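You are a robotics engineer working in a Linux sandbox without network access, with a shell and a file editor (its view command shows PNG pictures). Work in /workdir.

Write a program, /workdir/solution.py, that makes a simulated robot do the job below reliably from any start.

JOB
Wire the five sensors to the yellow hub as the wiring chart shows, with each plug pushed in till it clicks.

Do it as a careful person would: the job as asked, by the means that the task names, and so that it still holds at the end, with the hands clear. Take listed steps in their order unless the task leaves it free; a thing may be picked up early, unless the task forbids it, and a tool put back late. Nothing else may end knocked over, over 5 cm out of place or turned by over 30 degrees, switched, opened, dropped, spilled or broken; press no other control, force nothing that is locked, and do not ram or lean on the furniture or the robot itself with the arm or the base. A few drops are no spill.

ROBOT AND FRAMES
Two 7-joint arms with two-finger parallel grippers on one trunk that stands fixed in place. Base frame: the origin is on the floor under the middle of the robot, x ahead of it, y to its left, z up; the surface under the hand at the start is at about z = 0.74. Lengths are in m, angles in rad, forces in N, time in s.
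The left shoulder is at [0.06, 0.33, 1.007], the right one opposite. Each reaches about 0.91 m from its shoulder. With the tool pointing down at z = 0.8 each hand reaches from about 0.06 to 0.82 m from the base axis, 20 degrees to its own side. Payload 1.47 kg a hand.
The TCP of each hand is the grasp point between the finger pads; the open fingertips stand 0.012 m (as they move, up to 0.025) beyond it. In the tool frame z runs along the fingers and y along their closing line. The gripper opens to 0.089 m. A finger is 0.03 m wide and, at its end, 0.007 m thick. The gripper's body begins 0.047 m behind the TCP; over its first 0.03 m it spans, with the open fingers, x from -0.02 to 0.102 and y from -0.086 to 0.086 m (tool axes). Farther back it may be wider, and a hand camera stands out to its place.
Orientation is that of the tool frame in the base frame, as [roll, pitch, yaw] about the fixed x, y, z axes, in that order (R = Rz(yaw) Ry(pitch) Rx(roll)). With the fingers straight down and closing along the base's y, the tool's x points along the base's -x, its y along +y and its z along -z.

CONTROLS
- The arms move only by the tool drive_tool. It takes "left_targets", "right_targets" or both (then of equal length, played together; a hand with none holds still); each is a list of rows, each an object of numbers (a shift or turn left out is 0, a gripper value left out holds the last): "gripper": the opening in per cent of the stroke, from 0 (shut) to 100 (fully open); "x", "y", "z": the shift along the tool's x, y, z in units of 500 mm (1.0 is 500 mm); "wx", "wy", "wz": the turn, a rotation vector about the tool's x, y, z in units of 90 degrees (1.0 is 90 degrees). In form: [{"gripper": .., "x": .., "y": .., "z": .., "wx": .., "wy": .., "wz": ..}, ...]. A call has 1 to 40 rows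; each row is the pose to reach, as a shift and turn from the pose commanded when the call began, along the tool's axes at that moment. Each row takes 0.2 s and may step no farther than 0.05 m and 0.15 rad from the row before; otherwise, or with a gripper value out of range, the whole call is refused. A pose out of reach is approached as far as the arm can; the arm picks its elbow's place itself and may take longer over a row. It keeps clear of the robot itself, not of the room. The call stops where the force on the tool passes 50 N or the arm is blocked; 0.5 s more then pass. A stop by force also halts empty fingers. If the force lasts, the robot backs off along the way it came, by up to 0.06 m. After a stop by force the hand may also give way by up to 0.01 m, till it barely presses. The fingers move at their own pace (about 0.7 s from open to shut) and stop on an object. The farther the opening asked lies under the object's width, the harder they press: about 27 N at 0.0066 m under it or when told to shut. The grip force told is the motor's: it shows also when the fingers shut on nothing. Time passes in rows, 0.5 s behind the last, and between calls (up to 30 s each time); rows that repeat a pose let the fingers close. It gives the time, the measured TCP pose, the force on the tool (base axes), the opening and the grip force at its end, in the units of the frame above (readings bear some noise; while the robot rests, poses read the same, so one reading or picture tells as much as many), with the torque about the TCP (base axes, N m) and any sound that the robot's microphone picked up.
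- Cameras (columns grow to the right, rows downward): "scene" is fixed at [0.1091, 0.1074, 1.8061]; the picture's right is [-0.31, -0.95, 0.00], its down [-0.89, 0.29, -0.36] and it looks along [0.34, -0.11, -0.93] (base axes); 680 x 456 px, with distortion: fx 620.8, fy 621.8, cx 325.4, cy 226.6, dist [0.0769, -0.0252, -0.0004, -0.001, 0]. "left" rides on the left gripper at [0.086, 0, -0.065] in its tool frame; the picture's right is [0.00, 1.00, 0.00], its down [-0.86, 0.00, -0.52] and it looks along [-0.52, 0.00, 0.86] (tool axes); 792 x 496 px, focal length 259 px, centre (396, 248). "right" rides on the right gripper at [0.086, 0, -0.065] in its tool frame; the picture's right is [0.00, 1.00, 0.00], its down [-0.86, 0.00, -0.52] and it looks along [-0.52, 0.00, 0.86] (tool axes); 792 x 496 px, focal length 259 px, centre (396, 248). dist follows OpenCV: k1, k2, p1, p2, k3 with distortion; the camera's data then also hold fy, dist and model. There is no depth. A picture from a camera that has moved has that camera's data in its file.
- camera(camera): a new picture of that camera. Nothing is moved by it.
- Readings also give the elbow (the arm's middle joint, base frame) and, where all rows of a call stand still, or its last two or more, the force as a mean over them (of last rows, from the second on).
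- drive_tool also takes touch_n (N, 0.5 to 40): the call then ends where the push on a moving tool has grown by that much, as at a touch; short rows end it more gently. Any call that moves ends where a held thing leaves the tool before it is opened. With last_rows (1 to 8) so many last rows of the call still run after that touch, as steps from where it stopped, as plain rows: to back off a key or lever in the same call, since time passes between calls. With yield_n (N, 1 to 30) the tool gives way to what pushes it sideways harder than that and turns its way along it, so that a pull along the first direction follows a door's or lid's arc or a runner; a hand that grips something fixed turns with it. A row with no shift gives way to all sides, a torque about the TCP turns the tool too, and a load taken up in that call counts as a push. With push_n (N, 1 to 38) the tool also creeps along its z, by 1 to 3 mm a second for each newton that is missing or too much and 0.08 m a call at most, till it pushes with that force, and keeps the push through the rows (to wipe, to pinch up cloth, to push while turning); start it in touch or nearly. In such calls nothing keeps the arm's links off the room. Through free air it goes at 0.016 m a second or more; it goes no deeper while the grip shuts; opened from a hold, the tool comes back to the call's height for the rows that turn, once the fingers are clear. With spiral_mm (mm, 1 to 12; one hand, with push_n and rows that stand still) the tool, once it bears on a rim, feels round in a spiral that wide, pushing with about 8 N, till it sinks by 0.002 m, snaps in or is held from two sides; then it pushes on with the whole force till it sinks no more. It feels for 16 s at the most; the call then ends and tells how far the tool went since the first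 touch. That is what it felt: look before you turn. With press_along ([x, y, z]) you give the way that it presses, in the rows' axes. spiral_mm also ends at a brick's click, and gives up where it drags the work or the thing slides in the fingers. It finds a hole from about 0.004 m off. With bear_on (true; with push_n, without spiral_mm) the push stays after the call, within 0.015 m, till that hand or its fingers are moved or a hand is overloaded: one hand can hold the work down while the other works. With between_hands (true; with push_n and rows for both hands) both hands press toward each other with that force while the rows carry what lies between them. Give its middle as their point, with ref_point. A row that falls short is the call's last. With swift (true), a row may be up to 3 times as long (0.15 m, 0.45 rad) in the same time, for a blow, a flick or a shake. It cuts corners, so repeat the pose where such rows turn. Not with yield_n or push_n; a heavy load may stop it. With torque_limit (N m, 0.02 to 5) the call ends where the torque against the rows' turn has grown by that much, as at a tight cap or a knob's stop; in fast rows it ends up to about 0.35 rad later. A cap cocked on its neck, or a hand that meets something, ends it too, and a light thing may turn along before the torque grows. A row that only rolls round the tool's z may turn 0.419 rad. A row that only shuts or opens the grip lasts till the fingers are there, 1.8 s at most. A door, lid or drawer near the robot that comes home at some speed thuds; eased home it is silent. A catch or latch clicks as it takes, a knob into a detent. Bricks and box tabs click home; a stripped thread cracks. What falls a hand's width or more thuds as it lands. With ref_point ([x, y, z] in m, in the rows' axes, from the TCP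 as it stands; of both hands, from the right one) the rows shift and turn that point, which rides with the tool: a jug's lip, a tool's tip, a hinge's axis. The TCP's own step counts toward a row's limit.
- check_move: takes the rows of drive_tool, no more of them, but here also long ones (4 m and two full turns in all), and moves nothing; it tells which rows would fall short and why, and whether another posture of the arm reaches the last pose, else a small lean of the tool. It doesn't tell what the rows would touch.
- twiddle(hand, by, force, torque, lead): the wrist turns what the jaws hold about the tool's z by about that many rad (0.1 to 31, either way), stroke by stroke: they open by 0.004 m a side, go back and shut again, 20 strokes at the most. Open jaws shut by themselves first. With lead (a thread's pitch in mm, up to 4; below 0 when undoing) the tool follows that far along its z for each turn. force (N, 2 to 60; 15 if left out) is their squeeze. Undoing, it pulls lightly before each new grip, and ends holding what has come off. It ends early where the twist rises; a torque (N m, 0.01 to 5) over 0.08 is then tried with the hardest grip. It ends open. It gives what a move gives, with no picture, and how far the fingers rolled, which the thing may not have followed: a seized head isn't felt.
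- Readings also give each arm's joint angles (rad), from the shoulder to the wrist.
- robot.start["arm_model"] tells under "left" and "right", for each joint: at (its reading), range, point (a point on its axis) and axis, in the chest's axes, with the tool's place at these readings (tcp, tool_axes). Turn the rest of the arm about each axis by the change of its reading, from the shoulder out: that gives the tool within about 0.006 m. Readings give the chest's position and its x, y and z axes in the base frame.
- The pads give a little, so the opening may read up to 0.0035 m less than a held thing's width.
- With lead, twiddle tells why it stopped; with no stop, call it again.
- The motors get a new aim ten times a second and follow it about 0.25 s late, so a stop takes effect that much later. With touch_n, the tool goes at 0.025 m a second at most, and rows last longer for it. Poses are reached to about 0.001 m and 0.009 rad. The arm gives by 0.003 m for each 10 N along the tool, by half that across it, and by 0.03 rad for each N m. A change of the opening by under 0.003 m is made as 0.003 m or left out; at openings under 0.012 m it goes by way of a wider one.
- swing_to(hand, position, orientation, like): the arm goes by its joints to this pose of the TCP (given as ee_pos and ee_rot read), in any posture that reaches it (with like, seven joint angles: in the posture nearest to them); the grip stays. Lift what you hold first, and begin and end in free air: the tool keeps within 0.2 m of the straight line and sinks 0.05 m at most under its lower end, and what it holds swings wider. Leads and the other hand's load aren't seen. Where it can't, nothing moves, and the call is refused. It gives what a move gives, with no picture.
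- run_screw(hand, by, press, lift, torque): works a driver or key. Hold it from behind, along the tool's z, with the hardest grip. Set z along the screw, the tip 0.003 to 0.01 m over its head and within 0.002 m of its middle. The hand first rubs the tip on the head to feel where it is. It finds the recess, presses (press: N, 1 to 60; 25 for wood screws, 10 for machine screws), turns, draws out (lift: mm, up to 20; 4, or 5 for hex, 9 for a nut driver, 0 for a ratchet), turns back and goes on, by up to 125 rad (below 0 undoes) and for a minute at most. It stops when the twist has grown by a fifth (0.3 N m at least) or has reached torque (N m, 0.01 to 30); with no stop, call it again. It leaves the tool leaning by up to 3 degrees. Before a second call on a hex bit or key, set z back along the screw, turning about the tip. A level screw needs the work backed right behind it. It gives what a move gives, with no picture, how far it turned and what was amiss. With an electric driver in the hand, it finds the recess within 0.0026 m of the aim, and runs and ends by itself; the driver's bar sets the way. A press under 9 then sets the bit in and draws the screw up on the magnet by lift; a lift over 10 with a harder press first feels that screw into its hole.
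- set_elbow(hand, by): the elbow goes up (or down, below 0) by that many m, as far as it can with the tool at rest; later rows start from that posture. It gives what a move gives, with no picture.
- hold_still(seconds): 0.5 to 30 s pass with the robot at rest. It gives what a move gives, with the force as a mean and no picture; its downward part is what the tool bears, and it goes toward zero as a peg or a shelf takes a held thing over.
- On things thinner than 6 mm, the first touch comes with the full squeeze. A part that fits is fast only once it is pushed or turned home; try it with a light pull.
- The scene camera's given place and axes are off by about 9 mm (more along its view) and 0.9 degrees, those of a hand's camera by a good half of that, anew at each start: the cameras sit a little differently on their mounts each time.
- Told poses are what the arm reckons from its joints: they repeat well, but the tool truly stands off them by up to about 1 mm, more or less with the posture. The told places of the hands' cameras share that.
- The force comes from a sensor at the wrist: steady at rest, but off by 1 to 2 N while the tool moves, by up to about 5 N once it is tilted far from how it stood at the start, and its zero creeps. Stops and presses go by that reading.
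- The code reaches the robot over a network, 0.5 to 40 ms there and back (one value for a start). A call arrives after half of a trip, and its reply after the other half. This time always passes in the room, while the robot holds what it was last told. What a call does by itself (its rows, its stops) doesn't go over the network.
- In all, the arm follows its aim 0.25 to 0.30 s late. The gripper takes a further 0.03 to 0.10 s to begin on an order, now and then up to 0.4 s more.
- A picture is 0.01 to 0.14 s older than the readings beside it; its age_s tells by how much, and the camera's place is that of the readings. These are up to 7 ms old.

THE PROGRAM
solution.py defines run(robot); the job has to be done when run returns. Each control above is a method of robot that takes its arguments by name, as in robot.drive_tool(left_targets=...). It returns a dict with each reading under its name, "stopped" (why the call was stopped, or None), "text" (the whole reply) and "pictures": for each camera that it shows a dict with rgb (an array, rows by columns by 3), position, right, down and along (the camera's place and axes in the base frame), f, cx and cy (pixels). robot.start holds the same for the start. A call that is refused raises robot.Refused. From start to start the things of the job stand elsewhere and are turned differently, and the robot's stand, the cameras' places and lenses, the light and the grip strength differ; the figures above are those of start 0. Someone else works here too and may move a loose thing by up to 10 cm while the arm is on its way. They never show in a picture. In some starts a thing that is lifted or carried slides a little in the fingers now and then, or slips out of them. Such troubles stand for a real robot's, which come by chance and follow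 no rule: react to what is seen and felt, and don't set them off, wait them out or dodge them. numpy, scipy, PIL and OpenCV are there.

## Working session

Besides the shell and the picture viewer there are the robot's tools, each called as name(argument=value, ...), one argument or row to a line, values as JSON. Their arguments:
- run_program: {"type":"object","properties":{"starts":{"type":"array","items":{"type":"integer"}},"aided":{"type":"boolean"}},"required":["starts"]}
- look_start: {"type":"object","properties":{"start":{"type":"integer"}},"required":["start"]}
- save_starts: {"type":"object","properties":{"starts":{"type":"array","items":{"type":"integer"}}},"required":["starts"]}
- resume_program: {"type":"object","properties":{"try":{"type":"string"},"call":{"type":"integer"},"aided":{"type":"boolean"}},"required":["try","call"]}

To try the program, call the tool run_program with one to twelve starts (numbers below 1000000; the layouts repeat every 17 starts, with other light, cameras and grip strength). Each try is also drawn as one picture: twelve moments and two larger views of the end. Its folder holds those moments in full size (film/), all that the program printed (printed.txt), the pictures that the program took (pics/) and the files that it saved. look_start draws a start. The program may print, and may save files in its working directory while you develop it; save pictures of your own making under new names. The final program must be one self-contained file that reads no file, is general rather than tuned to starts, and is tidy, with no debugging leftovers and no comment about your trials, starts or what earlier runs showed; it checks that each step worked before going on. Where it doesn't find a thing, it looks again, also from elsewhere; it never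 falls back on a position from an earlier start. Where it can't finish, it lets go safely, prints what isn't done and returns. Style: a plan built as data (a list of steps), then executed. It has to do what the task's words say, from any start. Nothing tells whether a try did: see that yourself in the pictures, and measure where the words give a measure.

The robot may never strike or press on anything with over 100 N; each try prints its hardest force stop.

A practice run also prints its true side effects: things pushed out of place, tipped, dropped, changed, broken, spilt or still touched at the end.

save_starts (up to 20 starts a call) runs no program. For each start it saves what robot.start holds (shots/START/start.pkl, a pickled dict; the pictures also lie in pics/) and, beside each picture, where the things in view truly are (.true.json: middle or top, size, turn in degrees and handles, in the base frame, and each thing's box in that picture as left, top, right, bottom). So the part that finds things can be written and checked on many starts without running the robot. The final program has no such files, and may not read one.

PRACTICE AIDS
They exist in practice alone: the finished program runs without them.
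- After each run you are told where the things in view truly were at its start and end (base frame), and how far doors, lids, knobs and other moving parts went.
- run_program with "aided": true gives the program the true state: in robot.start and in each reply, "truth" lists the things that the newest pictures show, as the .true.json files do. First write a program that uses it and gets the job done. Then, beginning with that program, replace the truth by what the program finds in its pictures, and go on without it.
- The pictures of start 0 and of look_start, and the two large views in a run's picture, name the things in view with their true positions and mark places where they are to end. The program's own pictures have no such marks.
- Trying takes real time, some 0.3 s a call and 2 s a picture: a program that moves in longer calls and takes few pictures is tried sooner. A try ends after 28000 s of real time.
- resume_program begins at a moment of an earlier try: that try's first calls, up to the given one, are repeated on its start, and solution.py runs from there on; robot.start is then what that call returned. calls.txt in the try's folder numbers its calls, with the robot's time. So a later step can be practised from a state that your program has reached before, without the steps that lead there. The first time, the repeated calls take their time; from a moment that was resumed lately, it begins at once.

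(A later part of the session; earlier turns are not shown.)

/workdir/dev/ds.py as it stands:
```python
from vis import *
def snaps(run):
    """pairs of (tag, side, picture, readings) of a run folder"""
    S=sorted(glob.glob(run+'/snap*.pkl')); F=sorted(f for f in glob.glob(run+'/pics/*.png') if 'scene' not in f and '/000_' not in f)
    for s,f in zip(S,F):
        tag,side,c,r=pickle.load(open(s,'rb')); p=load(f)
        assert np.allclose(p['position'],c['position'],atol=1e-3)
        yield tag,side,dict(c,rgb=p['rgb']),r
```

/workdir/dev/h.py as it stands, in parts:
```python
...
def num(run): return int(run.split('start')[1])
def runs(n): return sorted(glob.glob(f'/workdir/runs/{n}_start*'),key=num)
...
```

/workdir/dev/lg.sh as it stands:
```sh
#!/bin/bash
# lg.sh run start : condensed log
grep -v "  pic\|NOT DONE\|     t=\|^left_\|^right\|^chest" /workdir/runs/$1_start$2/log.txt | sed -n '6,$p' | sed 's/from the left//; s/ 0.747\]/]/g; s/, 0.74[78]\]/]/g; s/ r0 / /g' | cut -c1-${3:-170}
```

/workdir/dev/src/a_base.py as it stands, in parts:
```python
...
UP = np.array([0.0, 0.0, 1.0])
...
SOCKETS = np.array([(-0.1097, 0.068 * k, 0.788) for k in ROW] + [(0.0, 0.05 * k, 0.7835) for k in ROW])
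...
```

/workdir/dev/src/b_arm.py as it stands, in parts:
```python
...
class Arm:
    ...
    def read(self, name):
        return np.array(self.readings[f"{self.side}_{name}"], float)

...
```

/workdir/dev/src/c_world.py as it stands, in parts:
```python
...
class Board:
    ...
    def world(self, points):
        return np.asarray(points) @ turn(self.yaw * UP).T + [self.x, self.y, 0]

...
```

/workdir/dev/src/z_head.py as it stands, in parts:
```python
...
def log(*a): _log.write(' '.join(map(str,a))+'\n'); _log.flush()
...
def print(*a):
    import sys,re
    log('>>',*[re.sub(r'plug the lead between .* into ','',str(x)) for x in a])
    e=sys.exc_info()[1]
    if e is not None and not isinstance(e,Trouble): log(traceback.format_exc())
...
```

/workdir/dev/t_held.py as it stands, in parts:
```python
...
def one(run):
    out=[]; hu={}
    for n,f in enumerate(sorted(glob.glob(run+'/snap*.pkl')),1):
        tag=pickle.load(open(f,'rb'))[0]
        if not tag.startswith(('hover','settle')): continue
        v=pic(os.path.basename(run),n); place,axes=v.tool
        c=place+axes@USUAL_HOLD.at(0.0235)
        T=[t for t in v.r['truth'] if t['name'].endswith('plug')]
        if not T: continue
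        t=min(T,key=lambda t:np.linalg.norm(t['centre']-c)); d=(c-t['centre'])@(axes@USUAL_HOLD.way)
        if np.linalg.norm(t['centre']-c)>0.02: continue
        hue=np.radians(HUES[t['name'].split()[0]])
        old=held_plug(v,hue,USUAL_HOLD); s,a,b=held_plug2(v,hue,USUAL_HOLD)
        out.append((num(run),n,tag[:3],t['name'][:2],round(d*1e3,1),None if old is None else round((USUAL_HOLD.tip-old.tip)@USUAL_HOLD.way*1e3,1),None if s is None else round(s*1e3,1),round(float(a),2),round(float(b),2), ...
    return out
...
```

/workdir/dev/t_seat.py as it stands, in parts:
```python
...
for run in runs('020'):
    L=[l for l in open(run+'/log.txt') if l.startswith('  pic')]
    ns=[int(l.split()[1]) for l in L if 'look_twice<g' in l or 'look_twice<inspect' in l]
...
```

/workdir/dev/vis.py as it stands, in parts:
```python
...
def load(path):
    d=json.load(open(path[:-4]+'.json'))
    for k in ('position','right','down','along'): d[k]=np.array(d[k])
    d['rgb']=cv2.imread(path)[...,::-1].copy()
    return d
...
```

run_program(
  starts=[51,53,54,57,60,61,62,63,64,65,66,67],
  aided=true,
)

```text
start 51: the program ran to its end; ended at 850 s after 613 calls; force stops 0; side effects: none; picture: runs/022_start51/film.png
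truly, at the start (base frame, m): yellow lead middle [0.615, 0.423, 0.743]; yellow plug middle [0.479, 0.429, 0.747], turned -83.0 degrees; yellow plug middle [0.485, 0.383, 0.747], turned -83.0 degrees; orange lead middle [0.499, 0.304, 0.743]; orange plug middle [0.362, 0.31, 0.747], turned -83.0 degrees; orange plug middle [0.368, 0.265, 0.747], turned -83.0 degrees; green lead middle [0.53, 0.172, 0.743]; green plug middle [0.397, 0.203, 0.747], turned -94.0 degrees; green plug middle [0.394, 0.158, 0.747], turned -94.0 degrees; purple lead middle [0.57, -0.336, 0.743]; purple plug middle [0.444, -0.285, 0.747], turned -103.0 degrees; purple plug middle [0.434, -0.329, 0.747], turned -103.0 degrees; blue lead middle [0.569, -0.47, 0.743]; blue plug middle [0.451, -0.401, 0.747], turned -111.0 degrees; blue plug middle [0.435, -0.444, 0.747], turned -111.0 degrees; wiring chart middle [0.757, -0.09, 0.873], turned -92.0 degrees
truly, at the end (base frame, m): yellow lead middle [0.463, -0.007, 0.85]; yellow plug middle [0.434, 0.018, 0.8], turned -165.0 degrees; yellow plug middle [0.544, 0.049, 0.797], turned 87.0 degrees; orange lead middle [0.435, 0.016, 0.811]; orange plug middle [0.544, -0.049, 0.796], turned 15.0 degrees; orange plug middle [0.433, 0.087, 0.8], turned 19.0 degrees; green lead middle [0.455, -0.02, 0.813]; green plug middle [0.544, 0.0, 0.796], turned -10.0 degrees; green plug middle [0.434, -0.119, 0.8], turned 49.0 degrees; purple lead middle [0.544, -0.058, 0.833]; purple plug middle [0.544, -0.15, 0.796], turned 152.0 degrees; purple plug middle [0.434, -0.049, 0.801], turned 32.0 degrees; blue lead middle [0.475, -0.161, 0.815]; blue plug middle [0.544, -0.1, 0.796], turned -105.0 degrees; blue plug middle [0.434, -0.186, 0.8], turned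 170.0 degrees

start 53: the program ran to its end; ended at 570 s after 440 calls; force stops 0; side effects: none; picture: runs/022_start53/film.png
truly, at the start (base frame, m): yellow lead middle [0.636, 0.255, 0.743]; yellow plug middle [0.5, 0.268, 0.747], turned -85.0 degrees; yellow plug middle [0.504, 0.222, 0.747], turned -85.0 degrees; orange lead middle [0.534, 0.201, 0.744]; orange plug middle [0.406, 0.24, 0.747], turned -68.0 degrees; orange plug middle [0.423, 0.198, 0.747], turned -68.0 degrees; green lead middle [0.531, 0.091, 0.743]; green plug middle [0.401, 0.131, 0.747], turned -97.0 degrees; green plug middle [0.395, 0.086, 0.747], turned -97.0 degrees; purple lead middle [0.623, -0.458, 0.743]; purple plug middle [0.508, -0.385, 0.747], turned -112.0 degrees; purple plug middle [0.49, -0.427, 0.747], turned -112.0 degrees; blue lead middle [0.642, -0.567, 0.743]; blue plug middle [0.522, -0.501, 0.747], turned -109.0 degrees; blue plug middle [0.507, -0.544, 0.747], turned -109.0 degrees; wiring chart middle [0.835, -0.219, 0.873], turned -74.0 degrees
truly, at the end (base frame, m): yellow lead middle [0.551, 0.0, 0.845]; yellow plug middle [0.484, -0.082, 0.8], turned 153.0 degrees; yellow plug middle [0.594, -0.05, 0.796], turned -62.0 degrees; orange lead middle [0.561, -0.025, 0.807]; orange plug middle [0.594, -0.149, 0.796], turned 49.0 degrees; orange plug middle [0.483, -0.014, 0.8], turned 40.0 degrees; green lead middle [0.505, -0.104, 0.807]; green plug middle [0.483, -0.218, 0.8], turned -137.0 degrees; green plug middle [0.594, -0.1, 0.796], turned -29.0 degrees; purple lead middle [0.499, -0.238, 0.815]; purple plug middle [0.594, -0.25, 0.796], turned 139.0 degrees; purple plug middle [0.484, -0.15, 0.8], turned -26.0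 degrees; blue lead middle [0.509, -0.283, 0.814]; blue plug middle [0.484, -0.286, 0.8], turned 167.0 degrees; blue plug middle [0.594, -0.2, 0.796], turned 136.0 degrees

start 54: the program ran to its end; ended at 664 s after 486 calls; force stops 0; side effects: none; picture: runs/022_start54/film.png
truly, at the start (base frame, m): yellow lead middle [0.676, 0.501, 0.743]; yellow plug middle [0.54, 0.486, 0.747], turned -74.0 degrees; yellow plug middle [0.553, 0.442, 0.747], turned -74.0 degrees; orange lead middle [0.62, 0.333, 0.743]; orange plug middle [0.485, 0.351, 0.747], turned -88.0 degrees; orange plug middle [0.487, 0.305, 0.747], turned -88.0 degrees; green lead middle [0.767, 0.312, 0.744]; green plug middle [0.632, 0.329, 0.748], turned -88.0 degrees; green plug middle [0.634, 0.284, 0.747], turned -87.0 degrees; purple lead middle [0.657, -0.215, 0.743]; purple plug middle [0.519, -0.232, 0.747], turned -64.0 degrees; purple plug middle [0.539, -0.272, 0.747], turned -64.0 degrees; blue lead middle [0.641, -0.396, 0.743]; blue plug middle [0.513, -0.352, 0.747], turned -99.0 degrees; blue plug middle [0.505, -0.397, 0.747], turned -99.0 degrees
truly, at the end (base frame, m): yellow lead middle [0.691, 0.085, 0.829]; yellow plug middle [0.584, 0.068, 0.8], turned 162.0 degrees; yellow plug middle [0.694, 0.1, 0.796], turned 149.0 degrees; orange lead middle [0.59, 0.066, 0.809]; orange plug middle [0.694, 0.0, 0.796], turned -5.0 degrees; orange plug middle [0.584, 0.136, 0.8], turned 20.0 degrees; green lead middle [0.623, 0.037, 0.8]; green plug middle [0.583, -0.069, 0.8], turned 154.0 degrees; green plug middle [0.694, 0.05, 0.796], turned -40.0 degrees; purple lead middle [0.605, -0.066, 0.821]; purple plug middle [0.584, 0.0, 0.8],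 turned 176.0 degrees; purple plug middle [0.694, -0.099, 0.796], turned -171.0 degrees; blue lead middle [0.584, -0.102, 0.81]; blue plug middle [0.584, -0.136, 0.8], turned 147.0 degrees; blue plug middle [0.693, -0.05, 0.796], turned -35.0 degrees

start 57: the program ran to its end; ended at 1119 s after 792 calls; force stops 0; side effects: none; picture: runs/022_start57/film.png
truly, at the start (base frame, m): yellow lead middle [0.68, 0.479, 0.743]; yellow plug middle [0.545, 0.5, 0.747], turned -89.0 degrees; yellow plug middle [0.546, 0.454, 0.747], turned -89.0 degrees; orange lead middle [0.674, 0.394, 0.743]; orange plug middle [0.538, 0.377, 0.747], turned -73.0 degrees; orange plug middle [0.552, 0.333, 0.747], turned -73.0 degrees; green lead middle [0.637, 0.285, 0.743]; green plug middle [0.502, 0.269, 0.747], turned -74.0 degrees; green plug middle [0.514, 0.226, 0.747], turned -74.0 degrees; purple lead middle [0.725, -0.231, 0.743]; purple plug middle [0.589, -0.245, 0.747], turned -74.0 degrees; purple plug middle [0.602, -0.289, 0.747], turned -74.0 degrees; blue lead middle [0.616, -0.305, 0.743]; blue plug middle [0.479, -0.321, 0.747], turned -52.0 degrees; blue plug middle [0.508, -0.357, 0.747], turned -52.0 degrees
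truly, at the end (base frame, m): yellow lead middle [0.687, 0.093, 0.812]; yellow plug middle [0.584, 0.068, 0.8], turned -154.0 degrees; yellow plug middle [0.694, 0.1, 0.796], turned 149.0 degrees; orange lead middle [0.679, 0.108, 0.816]; orange plug middle [0.694, 0.0, 0.796], turned -95.0 degrees; orange plug middle [0.584, 0.136, 0.8], turned 40.0 degrees; green lead middle [0.681, -0.054, 0.817]; green plug middle [0.584, -0.067, 0.8], turned 86.0 degrees; green plug middle [0.694, 0.05, 0.796], turned -62.0 degrees; purple lead middle [0.601, -0.099, 0.825]; purple plug middle [0.584, 0.0, 0.8], turned 41.0 degrees; purple plug middle [0.694, -0.1, 0.796], turned 73.0 degrees; blue lead middle [0.623, -0.081, 0.909]; blue plug middle [0.584, -0.136, 0.8], turned 170.0 degrees; blue plug middle [0.694, -0.05, 0.796], turned -111.0 degrees

start 60: the program ran to its end; ended at 640 s after 478 calls; force stops 0; side effects: none; picture: runs/022_start60/film.png
truly, at the start (base frame, m): yellow lead middle [0.571, 0.332, 0.743]; yellow plug middle [0.436, 0.349, 0.747], turned -87.0 degrees; yellow plug middle [0.438, 0.304, 0.747], turned -87.0 degrees; orange lead middle [0.587, 0.236, 0.743]; orange plug middle [0.452, 0.252, 0.747], turned -87.0 degrees; orange plug middle [0.454, 0.207, 0.747], turned -87.0 degrees; green lead middle [0.682, 0.195, 0.745]; green plug middle [0.551, 0.158, 0.747], turned 104.0 degrees; green plug middle [0.578, 0.12, 0.748], turned 131.0 degrees; purple lead middle [0.673, -0.409, 0.745]; purple plug middle [0.55, -0.339, 0.747], turned -112.0 degrees; purple plug middle [0.543, -0.384, 0.747], turned -111.0 degrees; blue lead middle [0.683, -0.437, 0.745]; blue plug middle [0.547, -0.459, 0.748], turned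 -71.0 degrees; blue plug middle [0.566, -0.503, 0.747], turned -72.0 degrees
truly, at the end (base frame, m): yellow lead middle [0.634, -0.022, 0.822]; yellow plug middle [0.534, -0.032, 0.8], turned 128.0 degrees; yellow plug middle [0.644, 0.0, 0.796], turned 139.0 degrees; orange lead middle [0.638, -0.03, 0.809]; orange plug middle [0.644, -0.1, 0.796], turned 124.0 degrees; orange plug middle [0.533, 0.036, 0.8], turned 40.0 degrees; green lead middle [0.567, -0.06, 0.799]; green plug middle [0.533, -0.168, 0.8], turned -162.0 degrees; green plug middle [0.645, -0.05, 0.796], turned 129.0 degrees; purple lead middle [0.608, -0.192, 0.822]; purple plug middle [0.644, -0.2, 0.796], turned 148.0 degrees; purple plug middle [0.534, -0.1, 0.8], turned -26.0 degrees; blue lead middle [0.589, -0.208, 0.819]; blue plug middle [0.534, -0.236, 0.8], turned -77.0 degrees; blue plug middle [0.644, -0.15, 0.795], turned -45.0 degrees

start 61: the program ran to its end; ended at 1240 s after 917 calls; force stops 0; side effects: none; picture: runs/022_start61/film.png
truly, at the start (base frame, m): yellow lead middle [0.626, 0.312, 0.744]; yellow plug middle [0.484, 0.314, 0.747], turned -86.0 degrees; yellow plug middle [0.503, 0.269, 0.747], turned -84.0 degrees; orange lead middle [0.687, 0.267, 0.744]; orange plug middle [0.582, 0.189, 0.747], turned -40.0 degrees; orange plug middle [0.601, 0.157, 0.747], turned -47.0 degrees; green lead middle [0.592, 0.146, 0.743]; green plug middle [0.456, 0.138, 0.747], turned -77.0 degrees; green plug middle [0.466, 0.094, 0.747], turned -77.0 degrees; purple lead middle [0.679, -0.474, 0.743]; purple plug middle [0.567, -0.397, 0.747], turned -114.0 degrees; purple plug middle [0.549, -0.437, 0.748], turned -111.0 degrees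; blue lead middle [0.583, -0.485, 0.744]; blue plug middle [0.438, -0.498, 0.747], turned -75.0 degrees; blue plug middle [0.47, -0.544, 0.747], turned -80.0 degrees
truly, at the end (base frame, m): yellow lead middle [0.6, -0.21, 0.831]; yellow plug middle [0.534, -0.285, 0.8], turned -101.0 degrees; yellow plug middle [0.644, -0.2, 0.796], turned -114.0 degrees; orange lead middle [0.579, -0.102, 0.832]; orange plug middle [0.644, -0.15, 0.796], turned 41.0 degrees; orange plug middle [0.534, -0.014, 0.8], turned 104.0 degrees; green lead middle [0.586, -0.109, 0.802]; green plug middle [0.534, -0.218, 0.8], turned -137.0 degrees; green plug middle [0.644, -0.1, 0.796], turned -57.0 degrees; purple lead middle [0.593, -0.209, 0.814]; purple plug middle [0.644, -0.25, 0.796], turned 138.0 degrees; purple plug middle [0.534, -0.15, 0.8], turned -81.0 degrees; blue lead middle [0.592, -0.128, 0.846]; blue plug middle [0.534, -0.082, 0.8], turned -117.0 degrees; blue plug middle [0.644, -0.051, 0.796], turned -115.0 degrees

start 62: the program ran to its end; ended at 806 s after 576 calls; force stops 0; side effects: none; picture: runs/022_start62/film.png
truly, at the start (base frame, m): yellow lead middle [0.577, 0.5, 0.743]; yellow plug middle [0.45, 0.449, 0.747], turned -58.0 degrees; yellow plug middle [0.474, 0.41, 0.747], turned -58.0 degrees; orange lead middle [0.467, 0.308, 0.743]; orange plug middle [0.33, 0.311, 0.747], turned -82.0 degrees; orange plug middle [0.337, 0.266, 0.747], turned -82.0 degrees; green lead middle [0.517, 0.159, 0.743]; green plug middle [0.403, 0.208, 0.747], turned -122.0 degrees; green plug middle [0.379, 0.17, 0.747], turned -122.0 degrees; purple lead middle [0.569, -0.279, 0.743]; purple plug middle [0.435, -0.305, 0.747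], turned -69.0 degrees; purple plug middle [0.452, -0.348, 0.747], turned -69.0 degrees; blue lead middle [0.495, -0.391, 0.743]; blue plug middle [0.363, -0.426, 0.747], turned -66.0 degrees; blue plug middle [0.382, -0.467, 0.747], turned -66.0 degrees; wiring chart middle [0.818, -0.032, 0.873], turned -100.0 degrees
truly, at the end (base frame, m): yellow lead middle [0.506, 0.089, 0.841]; yellow plug middle [0.434, 0.018, 0.8], turned 104.0 degrees; yellow plug middle [0.544, 0.05, 0.796], turned -58.0 degrees; orange lead middle [0.446, -0.016, 0.822]; orange plug middle [0.544, -0.05, 0.796], turned -120.0 degrees; orange plug middle [0.434, 0.086, 0.8], turned 20.0 degrees; green lead middle [0.462, -0.02, 0.815]; green plug middle [0.544, 0.0, 0.796], turned -11.0 degrees; green plug middle [0.434, -0.117, 0.8], turned 140.0 degrees; purple lead middle [0.51, -0.114, 0.814]; purple plug middle [0.544, -0.15, 0.796], turned 136.0 degrees; purple plug middle [0.434, -0.05, 0.8], turned -31.0 degrees; blue lead middle [0.522, -0.148, 0.816]; blue plug middle [0.434, -0.186, 0.8], turned 148.0 degrees

start 63: the program ran to its end; ended at 895 s after 675 calls; force stops 0; side effects: none; picture: runs/022_start63/film.png
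truly, at the start (base frame, m): yellow lead middle [0.688, 0.287, 0.744]; yellow plug middle [0.581, 0.373, 0.747], turned -120.0 degrees; yellow plug middle [0.561, 0.335, 0.747], turned -117.0 degrees; orange lead middle [0.67, 0.244, 0.744]; orange plug middle [0.528, 0.264, 0.747], turned -94.0 degrees; orange plug middle [0.545, 0.215, 0.747], turned -91.0 degrees; green lead middle [0.611, 0.132, 0.743]; green plug middle [0.477, 0.159, 0.747], turned -91.0 degrees; green plug middle [0.476, 0.113, 0.747], turned -91.0 degrees; purple lead middle [0.702, -0.319, 0.743]; purple plug middle [0.567, -0.339, 0.747], turned -72.0 degrees; purple plug middle [0.581, -0.382, 0.748], turned -71.0 degrees; blue lead middle [0.632, -0.391, 0.743]; blue plug middle [0.501, -0.357, 0.747], turned -95.0 degrees; blue plug middle [0.497, -0.403, 0.747], turned -95.0 degrees
truly, at the end (base frame, m): yellow lead middle [0.668, -0.002, 0.82]; yellow plug middle [0.584, -0.032, 0.8], turned 126.0 degrees; yellow plug middle [0.694, 0.0, 0.796], turned 18.0 degrees; orange lead middle [0.684, -0.007, 0.808]; orange plug middle [0.694, -0.099, 0.796], turned 126.0 degrees; orange plug middle [0.584, 0.036, 0.8], turned -32.0 degrees; green lead middle [0.651, -0.098, 0.803]; green plug middle [0.694, -0.05, 0.796], turned -67.0 degrees; green plug middle [0.583, -0.168, 0.8], turned -71.0 degrees; purple lead middle [0.6, -0.168, 0.829]; purple plug middle [0.694, -0.2, 0.796], turned -140.0 degrees; purple plug middle [0.584, -0.1, 0.8], turned -3.0 degrees; blue lead middle [0.622, -0.216, 0.815]; blue plug middle [0.694, -0.15, 0.796], turned 90.0 degrees; blue plug middle [0.584, -0.236, 0.8], turned 162.0 degrees

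start 64: the program ran to its end; ended at 1292 s after 918 calls; force stops 0; side effects: none; picture: runs/022_start64/film.png
truly, at the start (base frame, m): yellow lead middle [0.631, 0.338, 0.743]; yellow plug middle [0.507, 0.394, 0.747], turned -105.0 degrees; yellow plug middle [0.495, 0.349, 0.747], turned -105.0 degrees; orange lead middle [0.584, 0.215, 0.744]; orange plug middle [0.464, 0.278, 0.747], turned -104.0 degrees; orange plug middle [0.449, 0.234, 0.747], turned -105.0 degrees; green lead middle [0.647, 0.189, 0.744]; green plug middle [0.513, 0.168, 0.748], turned -73.0 degrees; green plug middle [0.525, 0.125, 0.747], turned -72.0 degrees; purple lead middle [0.599, -0.308, 0.743]; purple plug middle [0.461, -0.319, 0.747], turned -66.0 degrees; purple plug middle [0.479, -0.361, 0.747], turned -66.0 degrees; blue lead middle [0.629, -0.441, 0.743]; blue plug middle [0.493, -0.454, 0.747], turned -75.0 degrees; blue plug middle [0.505, -0.498, 0.747], turned -75.0 degrees
truly, at the end (base frame, m): yellow lead middle [0.545, -0.025, 0.816]; yellow plug middle [0.484, -0.031, 0.8], turned 149.0 degrees; yellow plug middle [0.594, 0.0, 0.796], turned 119.0 degrees; orange lead middle [0.484, -0.049, 0.817]; orange plug middle [0.594, -0.1, 0.796], turned -50.0 degrees; orange plug middle [0.485, 0.036, 0.8], turned 41.0 degrees; green lead middle [0.501, -0.072, 0.811]; green plug middle [0.594, -0.05, 0.796], turned -18.0 degrees; green plug middle [0.484, -0.167, 0.8], turned -48.0 degrees; purple lead middle [0.514, -0.18, 0.804]; purple plug middle [0.484, -0.101, 0.8], turned 154.0 degrees; blue lead middle [0.57, -0.244, 0.873]; blue plug middle [0.484, -0.236, 0.8], turned -172.0 degrees

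start 65: the program ran to its end; ended at 830 s after 592 calls; force stops 0; side effects: none; picture: runs/022_start65/film.png
truly, at the start (base frame, m): yellow lead middle [0.755, 0.241, 0.743]; yellow plug middle [0.636, 0.309, 0.747], turned -112.0 degrees; yellow plug middle [0.621, 0.266, 0.747], turned -110.0 degrees; orange lead middle [0.793, 0.125, 0.746]; orange plug middle [0.697, 0.221, 0.748], turned -124.0 degrees; orange plug middle [0.668, 0.181, 0.747], turned -122.0 degrees; green lead middle [0.715, 0.136, 0.743]; green plug middle [0.579, 0.117, 0.747], turned -73.0 degrees; green plug middle [0.594, 0.075, 0.747], turned -74.0 degrees; purple lead middle [0.67, -0.416, 0.743]; purple plug middle [0.538, -0.384, 0.747], turned -94.0 degrees; purple plug middle [0.535, -0.43, 0.747], turned -94.0 degrees; blue lead middle [0.706, -0.483, 0.743]; blue plug middle [0.57, -0.478, 0.747], turned -82.0 degrees; blue plug middle [0.576, -0.523, 0.747], turned -82.0 degrees
truly, at the end (base frame, m): yellow lead middle [0.715, -0.014, 0.816]; yellow plug middle [0.634, -0.082, 0.8], turned 143.0 degrees; yellow plug middle [0.744, -0.05, 0.796], turned -100.0 degrees; orange lead middle [0.642, -0.122, 0.83]; orange plug middle [0.743, -0.149, 0.796], turned -76.0 degrees; orange plug middle [0.634, -0.013, 0.8], turned -18.0 degrees; green lead middle [0.692, -0.158, 0.801]; green plug middle [0.633, -0.219, 0.8], turned 131.0 degrees; green plug middle [0.744, -0.1, 0.796], turned -100.0 degrees; purple lead middle [0.655, -0.214, 0.82]; purple plug middle [0.634, -0.15, 0.8], turned -171.0 degrees; purple plug middle [0.744, -0.249, 0.796], turned -162.0 degrees; blue lead middle [0.74, -0.25, 0.821]; blue plug middle [0.634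, -0.286, 0.8], turned 149.0 degrees; blue plug middle [0.743, -0.2, 0.796], turned 33.0 degrees

start 66: the program ran to its end; ended at 583 s after 444 calls; force stops 0; side effects: none; picture: runs/022_start66/film.png
truly, at the start (base frame, m): yellow lead middle [0.681, 0.396, 0.743]; yellow plug middle [0.546, 0.377, 0.747], turned -72.0 degrees; yellow plug middle [0.56, 0.334, 0.747], turned -72.0 degrees; orange lead middle [0.725, 0.18, 0.743]; orange plug middle [0.606, 0.246, 0.747], turned -109.0 degrees; orange plug middle [0.591, 0.203, 0.747], turned -109.0 degrees; green lead middle [0.615, 0.211, 0.749]; green plug middle [0.482, 0.186, 0.747], turned -67.0 degrees; green plug middle [0.499, 0.144, 0.747], turned -67.0 degrees; purple lead middle [0.699, -0.446, 0.746]; purple plug middle [0.603, -0.349, 0.747], turned -127.0 degrees; purple plug middle [0.58, -0.383, 0.747], turned -121.0 degrees; blue lead middle [0.702, -0.47, 0.744]; blue plug middle [0.566, -0.438, 0.747], turned -99.0 degrees; blue plug middle [0.571, -0.482, 0.747], turned -99.0 degrees
truly, at the end (base frame, m): yellow lead middle [0.649, 0.041, 0.879]; yellow plug middle [0.584, -0.032, 0.8], turned 143.0 degrees; yellow plug middle [0.694, 0.0, 0.796], turned -90.0 degrees; orange lead middle [0.681, -0.048, 0.814]; orange plug middle [0.694, -0.1, 0.796], turned 124.0 degrees; orange plug middle [0.583, 0.036, 0.8], turned -31.0 degrees; green lead middle [0.632, -0.11, 0.797]; green plug middle [0.584, -0.169, 0.8], turned 154.0 degrees; green plug middle [0.694, -0.05, 0.796], turned -49.0 degrees; purple lead middle [0.623, -0.2, 0.816]; purple plug middle [0.694, -0.199, 0.796], turned -161.0 degrees; purple plug middle [0.584, -0.1, 0.8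], turned -5.0 degrees; blue lead middle [0.617, -0.192, 0.806]; blue plug middle [0.584, -0.236, 0.8], turned 103.0 degrees; blue plug middle [0.694, -0.15, 0.796], turned -146.0 degrees

start 67: the program ran to its end; ended at 630 s after 466 calls; force stops 0; side effects: none; picture: runs/022_start67/film.png
truly, at the start (base frame, m): yellow lead middle [0.573, 0.293, 0.743]; yellow plug middle [0.451, 0.353, 0.747], turned -107.0 degrees; yellow plug middle [0.438, 0.31, 0.747], turned -107.0 degrees; orange lead middle [0.65, 0.218, 0.743]; orange plug middle [0.517, 0.248, 0.747], turned -93.0 degrees; orange plug middle [0.514, 0.203, 0.747], turned -93.0 degrees; green lead middle [0.576, 0.148, 0.743]; green plug middle [0.447, 0.193, 0.747], turned -100.0 degrees; green plug middle [0.44, 0.149, 0.747], turned -100.0 degrees; purple lead middle [0.606, -0.299, 0.747]; purple plug middle [0.47, -0.328, 0.747], turned -56.0 degrees; purple plug middle [0.495, -0.366, 0.747], turned -56.0 degrees; blue lead middle [0.545, -0.401, 0.743]; blue plug middle [0.408, -0.4, 0.747], turned -81.0 degrees; blue plug middle [0.416, -0.445, 0.747], turned -81.0 degrees
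truly, at the end (base frame, m): yellow lead middle [0.517, 0.002, 0.808]; yellow plug middle [0.484, -0.032, 0.8], turned 60.0 degrees; yellow plug middle [0.594, 0.0, 0.796], turned 123.0 degrees; orange lead middle [0.581, 0.003, 0.806]; orange plug middle [0.594, -0.1, 0.796], turned -95.0 degrees; orange plug middle [0.483, 0.035, 0.8], turned 18.0 degrees; green lead middle [0.517, -0.046, 0.811]; green plug middle [0.484, -0.168, 0.8], turned -97.0 degrees; green plug middle [0.594, -0.05, 0.796], turned -26.0 degrees; purple lead middle [0.558, -0.099, 0.853]; purple plug middle [0.594, -0.199, 0.796], turned 128.0 degrees; purple plug middle [0.484, -0.1, 0.8], turned -26.0 degrees; blue lead middle [0.474, -0.166, 0.828]; blue plug middle [0.484, -0.236, 0.8], turned 152.0 degrees; blue plug middle [0.594, -0.15, 0.796], turned 86.0 degrees
```

```bash
cd /workdir/dev; cat > ev.py <<'E'
from h import *
import re,collections
N=sys.argv[1]
for run in runs(N):
    S=sorted(glob.glob(run+'/snap*.pkl'))[-5:]; seen={}; 
    for f in S:
        tag,_,_,r=pickle.load(open(f,'rb')); B=Board(*r['board'])
        if 'look' not in tag: continue
        for t in r.get('truth',[]):
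            if t['name'].endswith('plug'):
                d=np.linalg.norm(B.world(SOCKETS+0.0125*UP)-t['centre'],axis=1)
                if d.min()<0.004: seen[int(d.argmin())]=(t['name'][:2],round(1e3*(t['centre'][2]-(0.8 if d.argmin()<5 else 0.796))))
    ok=all(a in seen and b in seen and seen[a][0]==seen[b][0] for a,b in enumerate([7,5,9,6,8]))
    L=open(run+'/log.txt').read()
    fails=collections.Counter(re.sub('.*: ','',l)[:38] for l in L.split('\n') if l.startswith('>>') and ('done:' not in l or 'free a' in l))
    print(num(run),'OK' if ok else 'BAD',[k for k,v in seen.items() if v[1]>0],'pop',len(re.findall(r'\bpop\b',L)),'thud',L.count('thud'),dict(fails))
E
python3 ev.py 022; cat ../runs/022*/log.txt | grep "insert calls" | awk '{print $3}' | sort -n | uniq -c | tr '\n' ';'; grep -c Traceback ../runs/022*/log.txt | grep -v ":0"
```

```text
51 OK [5, 2] pop 1 thud 1 {'>> port 5 is empty again': 1, 'the plug met no socket': 1, 'the fingers did not close on the plug': 3}
53 OK [] pop 0 thud 0 {}
54 OK [] pop 0 thud 0 {'something is in the way of the hand': 1}
57 OK [] pop 4 thud 1 {'no hand can get at the plug': 4, 'free a lead that is stuck': 3, 'it found no way there; nothing moved': 1, '>> port 5 is empty again': 1, 'no loose plug of the lead is in sight': 2}
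60 OK [] pop 0 thud 0 {'the plug is not where it was seen': 1}
61 OK [] pop 1 thud 1 {'the plug does not lie flat in the fing': 1, 'the right hand fell short (None)': 2, 'the fingers did not close on the plug': 9, 'free a lead that is stuck': 1, 'the plug slid out of the fingers': 1, 'the plug did not click': 1, 'the plug is not where it was seen': 1}
62 OK [] pop 0 thud 0 {'the plug did not find the hole': 2}
63 OK [] pop 0 thud 0 {'the plug slid out of the fingers': 4, 'the plug met no socket': 1, 'the plug does not lie flat in the fing': 1, 'it found no way there; nothing moved': 1}
64 OK [] pop 1 thud 0 {'the plug slid out of the fingers': 2, 'the plug did not click': 3, 'the plug did not find the hole': 1, 'the fingers did not close on the plug': 4, 'the held thing left the tool; the comm': 2, 'free a lead that is stuck': 1}
65 OK [] pop 0 thud 0 {'the plug slid out of the fingers': 1, 'the fingers did not close on the plug': 2}
66 OK [] pop 0 thud 0 {}
67 OK [] pop 0 thud 0 {'something is in the way of the hand': 1}
      2 3;      2 16;     17 17;     23 18;     22 19;     23 20;     14 21;      8 22;      3 23;      3 24;      3 25;      1 26;      1 27;      2 30;      2 31;      1 32;      1 33;      1 36;      1 40;      1 41;      3 45;      1 48;      1 75;
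```

```bash
cd /workdir/dev; ./lg.sh 022 57 150 | grep -v "nose\|closed\|insert calls" | sed 's/  */ /g' | sed -n '1,200p' | cut -c1-140 | grep -v "^ lay"
```

```text
 found green [[0.503 0.268] h196 m0.86]<gr [0.502, 0.269,] h196 t90> [[0.515 0.224] h196 m0.85]<gr [0.514, 0.226,] h196 t90> 201
 route to 6: cost 2.0 left s60 [[0.503 0.268] h196 m0.86] None
 hover socket 6 heading 240 slide 0.7 hole [-0.446 -0.027 0. ]
>> done: port 2
 found green [[0.853 0.334] h69 m0.70]<gr [0.851, 0.334] h249 t90> 41
>> sensor 4 : no hand can get at the plug
 found green [[0.847 0.335 0.755] h67 r-3 m0.85]<gr [0.851, 0.334] h249 t90> 75
>> sensor 4 : no hand can get at the plug
 !! drive_tool pop None
>> done: free a lead that is stuck
>> done: look for a plug that has popped out
 found green [[0.886 0.43 ] h39 m0.81]<gr [0.884, 0.43] h39 t90> [[0.884 0.473] h21 m0.78]<gr [0.882, 0.473] h21 t90> 188
 route to 6: cost 1.9 left s60 [[0.886 0.43 ] h39 m0.81] None
 hover socket 6 heading 240 slide 0.2 hole [-0.583 0.01 0. ]
>> done: port 2
 found green [[0.85 0.34 ] h72 m0.92]<gr [0.849, 0.338] h71 t90> 57
>> sensor 4 : no hand can get at the plug
 found green [[0.849 0.333] h69 m0.69]<gr [0.849, 0.338] h71 t90> 123
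>> sensor 4 : no hand can get at the plug
 !! drive_tool pop None
>> done: free a lead that is stuck
>> done: look for a plug that has popped out
 found green [[0.88 0.326] h326 m0.87]<gr [0.879, 0.326] h326 t90> [[0.873 0.441 0.753] h26 r-20 m0.76]<gr [0.874, 0.441, 0.751] h20 t73> 16
 route to 6: cost 2.0 left s60 [[0.88 0.326] h326 m0.87] None
 hover socket 6 heading 220 slide 0.6 hole [-1.011 0.195 0. ]
>> done: port 2
 found green [[0.755 0.29 ] h131 m0.72]<gr [0.754, 0.291] h310 t90> 98
 route to 3: cost 3.9 left s0 [[0.755 0.29 ] h131 m0.72] stage [[0.748 0.314] h80 m1.00]
 hover socket 3 heading 120 slide 0.5 hole [ 0.146 -0.546 0. ]
>> done: sensor 4 
 found purple [[ 0.588 -0.247 ] h196 m0.88]<pu [0.589, -0.245,] h196 t90> [[ 0.601 -0.291 ] h195 m0.86]<pu [0.602, -0.289,] h196 t90> 228
 route to 9: cost 4.2 right s0 [[ 0.588 -0.247 ] h196 m0.88] stage [[ 0.572 -0.375 ] h240 m1.00]
 hover socket 9 heading 120 slide 1.2 hole [1.106 0.516 0. ]
>> done: port 5
 found purple [[ 0.555 -0.285 ] h266 m0.79]<pu [0.555, -0.281, 0.751] h42 t74> 43
 route to 2: cost 3.9 right s0 [[ 0.555 -0.285 ] h266 m0.79] stage [[ 0.56 -0.385 ] h260 m1.00]
 hover socket 2 heading 210 slide 1.1 hole [0.696 0.406 0. ]
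>> done: sensor 3 
>> swing_to was refused: it found no way there; nothing moved
 found orange [[0.552 0.333] h198 m0.85]<or [0.55, 0.333] h198 t90> [[0.539 0.377] h198 m0.85]<or [0.538, 0.377] h197 t90> 297
 route to 0: cost 4.0 left s0 [[0.552 0.333] h198 m0.85] stage [[0.559 0.315] h240 m1.00]
 hover socket 0 heading 300 slide 0.5 hole [-0.346 0.2 0. ]
>> done: sensor 1 
 found orange [[0.447 0.351] h161 m0.90]<or [0.446, 0.35] h162 t90> 152
 route to 7: cost 2.7 left s60 [[0.447 0.351] h161 m0.90] None
 hover socket 7 heading 230 slide -0.4 hole [ 0.104 -0.435 0. ]
>> done: port 3
 !! drive_tool None stopped in row 4 (left hand): the arm was blocked; the commanded pose is now the measured one
 !! swing_to pop, thud None
 found yellow [[0.546 0.455] h181 m0.91]<ye [0.546, 0.454,] h181 t90> [[0.546 0.5 ] h181 m0.89]<ye [0.545, 0.5,] h181 t90> 291
 route to 5: cost 4.1 left s0 [[0.546 0.455] h181 m0.91] stage [[0.557 0.452] h140 m1.00]
 hover socket 5 heading 70 slide -0.2 hole [0.598 0.111 0. ]
>> done: port 1
>> port 5 is empty again
>> done: look for a plug that has popped out
>> port 5: no loose plug of the lead is in sight
>> port 5: no loose plug of the lead is in sight
 !! drive_tool pop None
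>> done: free a lead that is stuck
>> done: look for a plug that has popped out
 found purple [[ 0.858 -0.407 ] h10 m0.70]<pu [0.857, -0.407] h190 t90> 114
 route to 9: cost 3.9 right s40 [[ 0.858 -0.407 ] h10 m0.70] stage [[ 0.858 -0.431 ] h0 m1.00]
 !! drive_tool None stopped in row 1 (right hand): the held thing left the tool; the commanded pose is now the measured one
 hover socket 9 heading 120 slide 1.5 hole [0.623 0.679 0. ]
>> done: port 5
 found purple [[ 0.644 -0.058 0.764] h107 r-44 m0.78]<pu [0.644, -0.058, 0.766] h144 t48> 40
 route to 2: cost 8.4 right s55 CABLE LETGO [[ 0.644 -0.058 0.764] h107 r-44 m0.78] stage [[ 0.587 -0.246 ] h86 m1.00]
 found purple [[ 0.555 -0.258 ] h125 m0.89]<pu [0.556, -0.257,] h304 t90> 95
 route to 2: cost 1.5 right s60 [[ 0.555 -0.258 ] h125 m0.89] None
 hover socket 2 heading 120 slide 0.8 hole [0.287 0.296 0. ]
>> done: sensor 3 
 found yellow [[0.61 0.34 ] h105 m0.88]<ye [0.609, 0.339] h105 t90> 172
 route to 1: cost 2.0 left s60 [[0.61 0.34 ] h105 m0.88] None
 hover socket 1 heading 150 slide -0.2 hole [ 0.127 -0.62 0. ]
>> done: sensor 2 
 found blue [[ 0.48 -0.324 ] h209 m0.88]<bl [0.481, -0.323] h210 t90> [[ 0.506 -0.358 ] h218 m0.86]<bl [0.507, -0.357] h217 t90> 211
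 route to 4: cost 1.7 right s60 [[ 0.48 -0.324 ] h209 m0.88] None
 hover socket 4 heading 70 slide 1.7 hole [0.214 0.291 0. ]
>> done: sensor 5 
 found blue [[ 0.578 -0.271 ] h318 m0.86]<bl [0.578, -0.27] h318 t90> 68
 route to 8: cost 9.7 right s0 ASIDE [[ 0.578 -0.271 ] h318 m0.86] stage [[ 0.548 -0.345 ] h280 m1.00]
 hover socket 8 heading 170 slide 2.1 hole [0. 0. 0.]
>> done: port 4
>> done: inspect the sockets
>> done: clear the hands
END 1118.6 [('blue', [4, np.int64(8)]), ('purple', [np.int64(9), 2]), ('yellow', [np.int64(5), 1]), ('orange', [0, np.int64(7)]), ('green', 
```

```bash
cd /workdir/dev; grep -n -B12 -A4 "was blocked" ../runs/022_start57/log.txt | grep -v "     t=" | cut -c1-170; grep -n -B4 -A3 "found no way" ../runs/022_start{57,63}/log.txt | grep -v "     t=" | cut -c27-190; head -5 ../runs/022_start57/calls.txt | cut -c1-200; grep -n "blocked\|refus" ../runs/022_start*/calls.txt | cut -c1-250
```

```text
305-  insert calls 20 tilt 1 aim [-1.1  0.5] t=570
306->> done: port 3
307:     !! drive_tool None stopped in row 4 (left hand): the arm was blocked; the commanded pose is now the measured one
308-     !! swing_to pop, thud None
309-  pic 65 t=578 wall=1267 look<look_twice left [0.595 0.489 0.987] [-140.   -0.] q [ 0.   0.3 -0.4  1.6  0.1  1.2 -2.8]
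310-  pic 66 t=580 wall=1273 look_twice<rescan left [0.672 0.398 0.988] [-140.   -0.] q [ 0.1  0.5 -0.3  1.3  0.2  1.3 -2.6]
311-  found yellow [[0.546 0.455 0.747] h181 r0 m0.91]<ye [0.546, 0.454, 0.747] h181 t90> [[0.546 0.5   0.747] h181 r0 m0.89]<ye [0.545, 0.5, 0.747] h181 t90> 291
t-239-  insert calls 20 tilt 1 aim [-0.2 -0.8] t=448
t-240->> done: sensor 3 from the left
t:241:>> swing_to was refused: it found no way there; nothing moved
t-242-  pic 54 t=462 wall=972 look<look_twice left [0.63  0.155 0.988] [-160.   -0.] q [ 0.5  0.4 -0.2  1.4  0.1  1.3 -2.5]
t-243-  pic 55 t=464 wall=975 look_twice<rescan left [0.589 0.269 0.988] [-160.    0.] q [ 0.3  0.2 -0.3  1.7  0.1  1.2 -2.7]
t-244-  found orange [[0.552 0.333 0.747] h198 r0 m0.85]<or [0.55, 0.333, 0.748] h198 t90> [[0.539 0.377 0.747] h198 r0 m0.85]<or [0.538, 0.377, 0.748] h197 t90> 29

t-411-     !! drive_tool None stopped in row 1 (right hand): the held thing left the tool; the commanded pose is now the measured one
t-412-  pic 90 t=816 wall=1781 settle<g right [ 0.704 -0.419  0.769] [-80.  60.] q [ 0.8  1.3 -1.   1.5 -0.1  0.8  1.8]
t-413-  pic 91 t=821 wall=1792 settle<g right [ 0.704 -0.419  0.77 ] [-80.  60.] q [ 0.8  1.3 -1.   1.5 -0.1  0.8  1.8]
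t-414->> port 4: the plug does not lie flat in the fingers
t:415:>> swing_to was refused: it found no way there; nothing moved
t-416-  pic 92 t=831 wall=1808 look<look_twice right [ 0.627 -0.239  0.987] [-140.    0.] q [ 0.4  0.4 -0.3  1.5  0.1  1.3  2.5]
t-417-  pic 93 t=833 wall=1811 look_twice<rescan right [ 0.55  -0.147  0.987] [-140.    0.] q [ 0.6  0.2 -0.2  1.8  0.   1.2  2.8]
t-418-  found blue [[ 0.704 -0.418  0.747] h295 r0 m0.86]<bl [0.7, -0.416, 0.747] h115 t90> 85
1 3.7 s swing_to
2 5.5 s swing_to
3 5.6 s camera
4 7.7 s drive_tool
5 8.9 s swing_to
```

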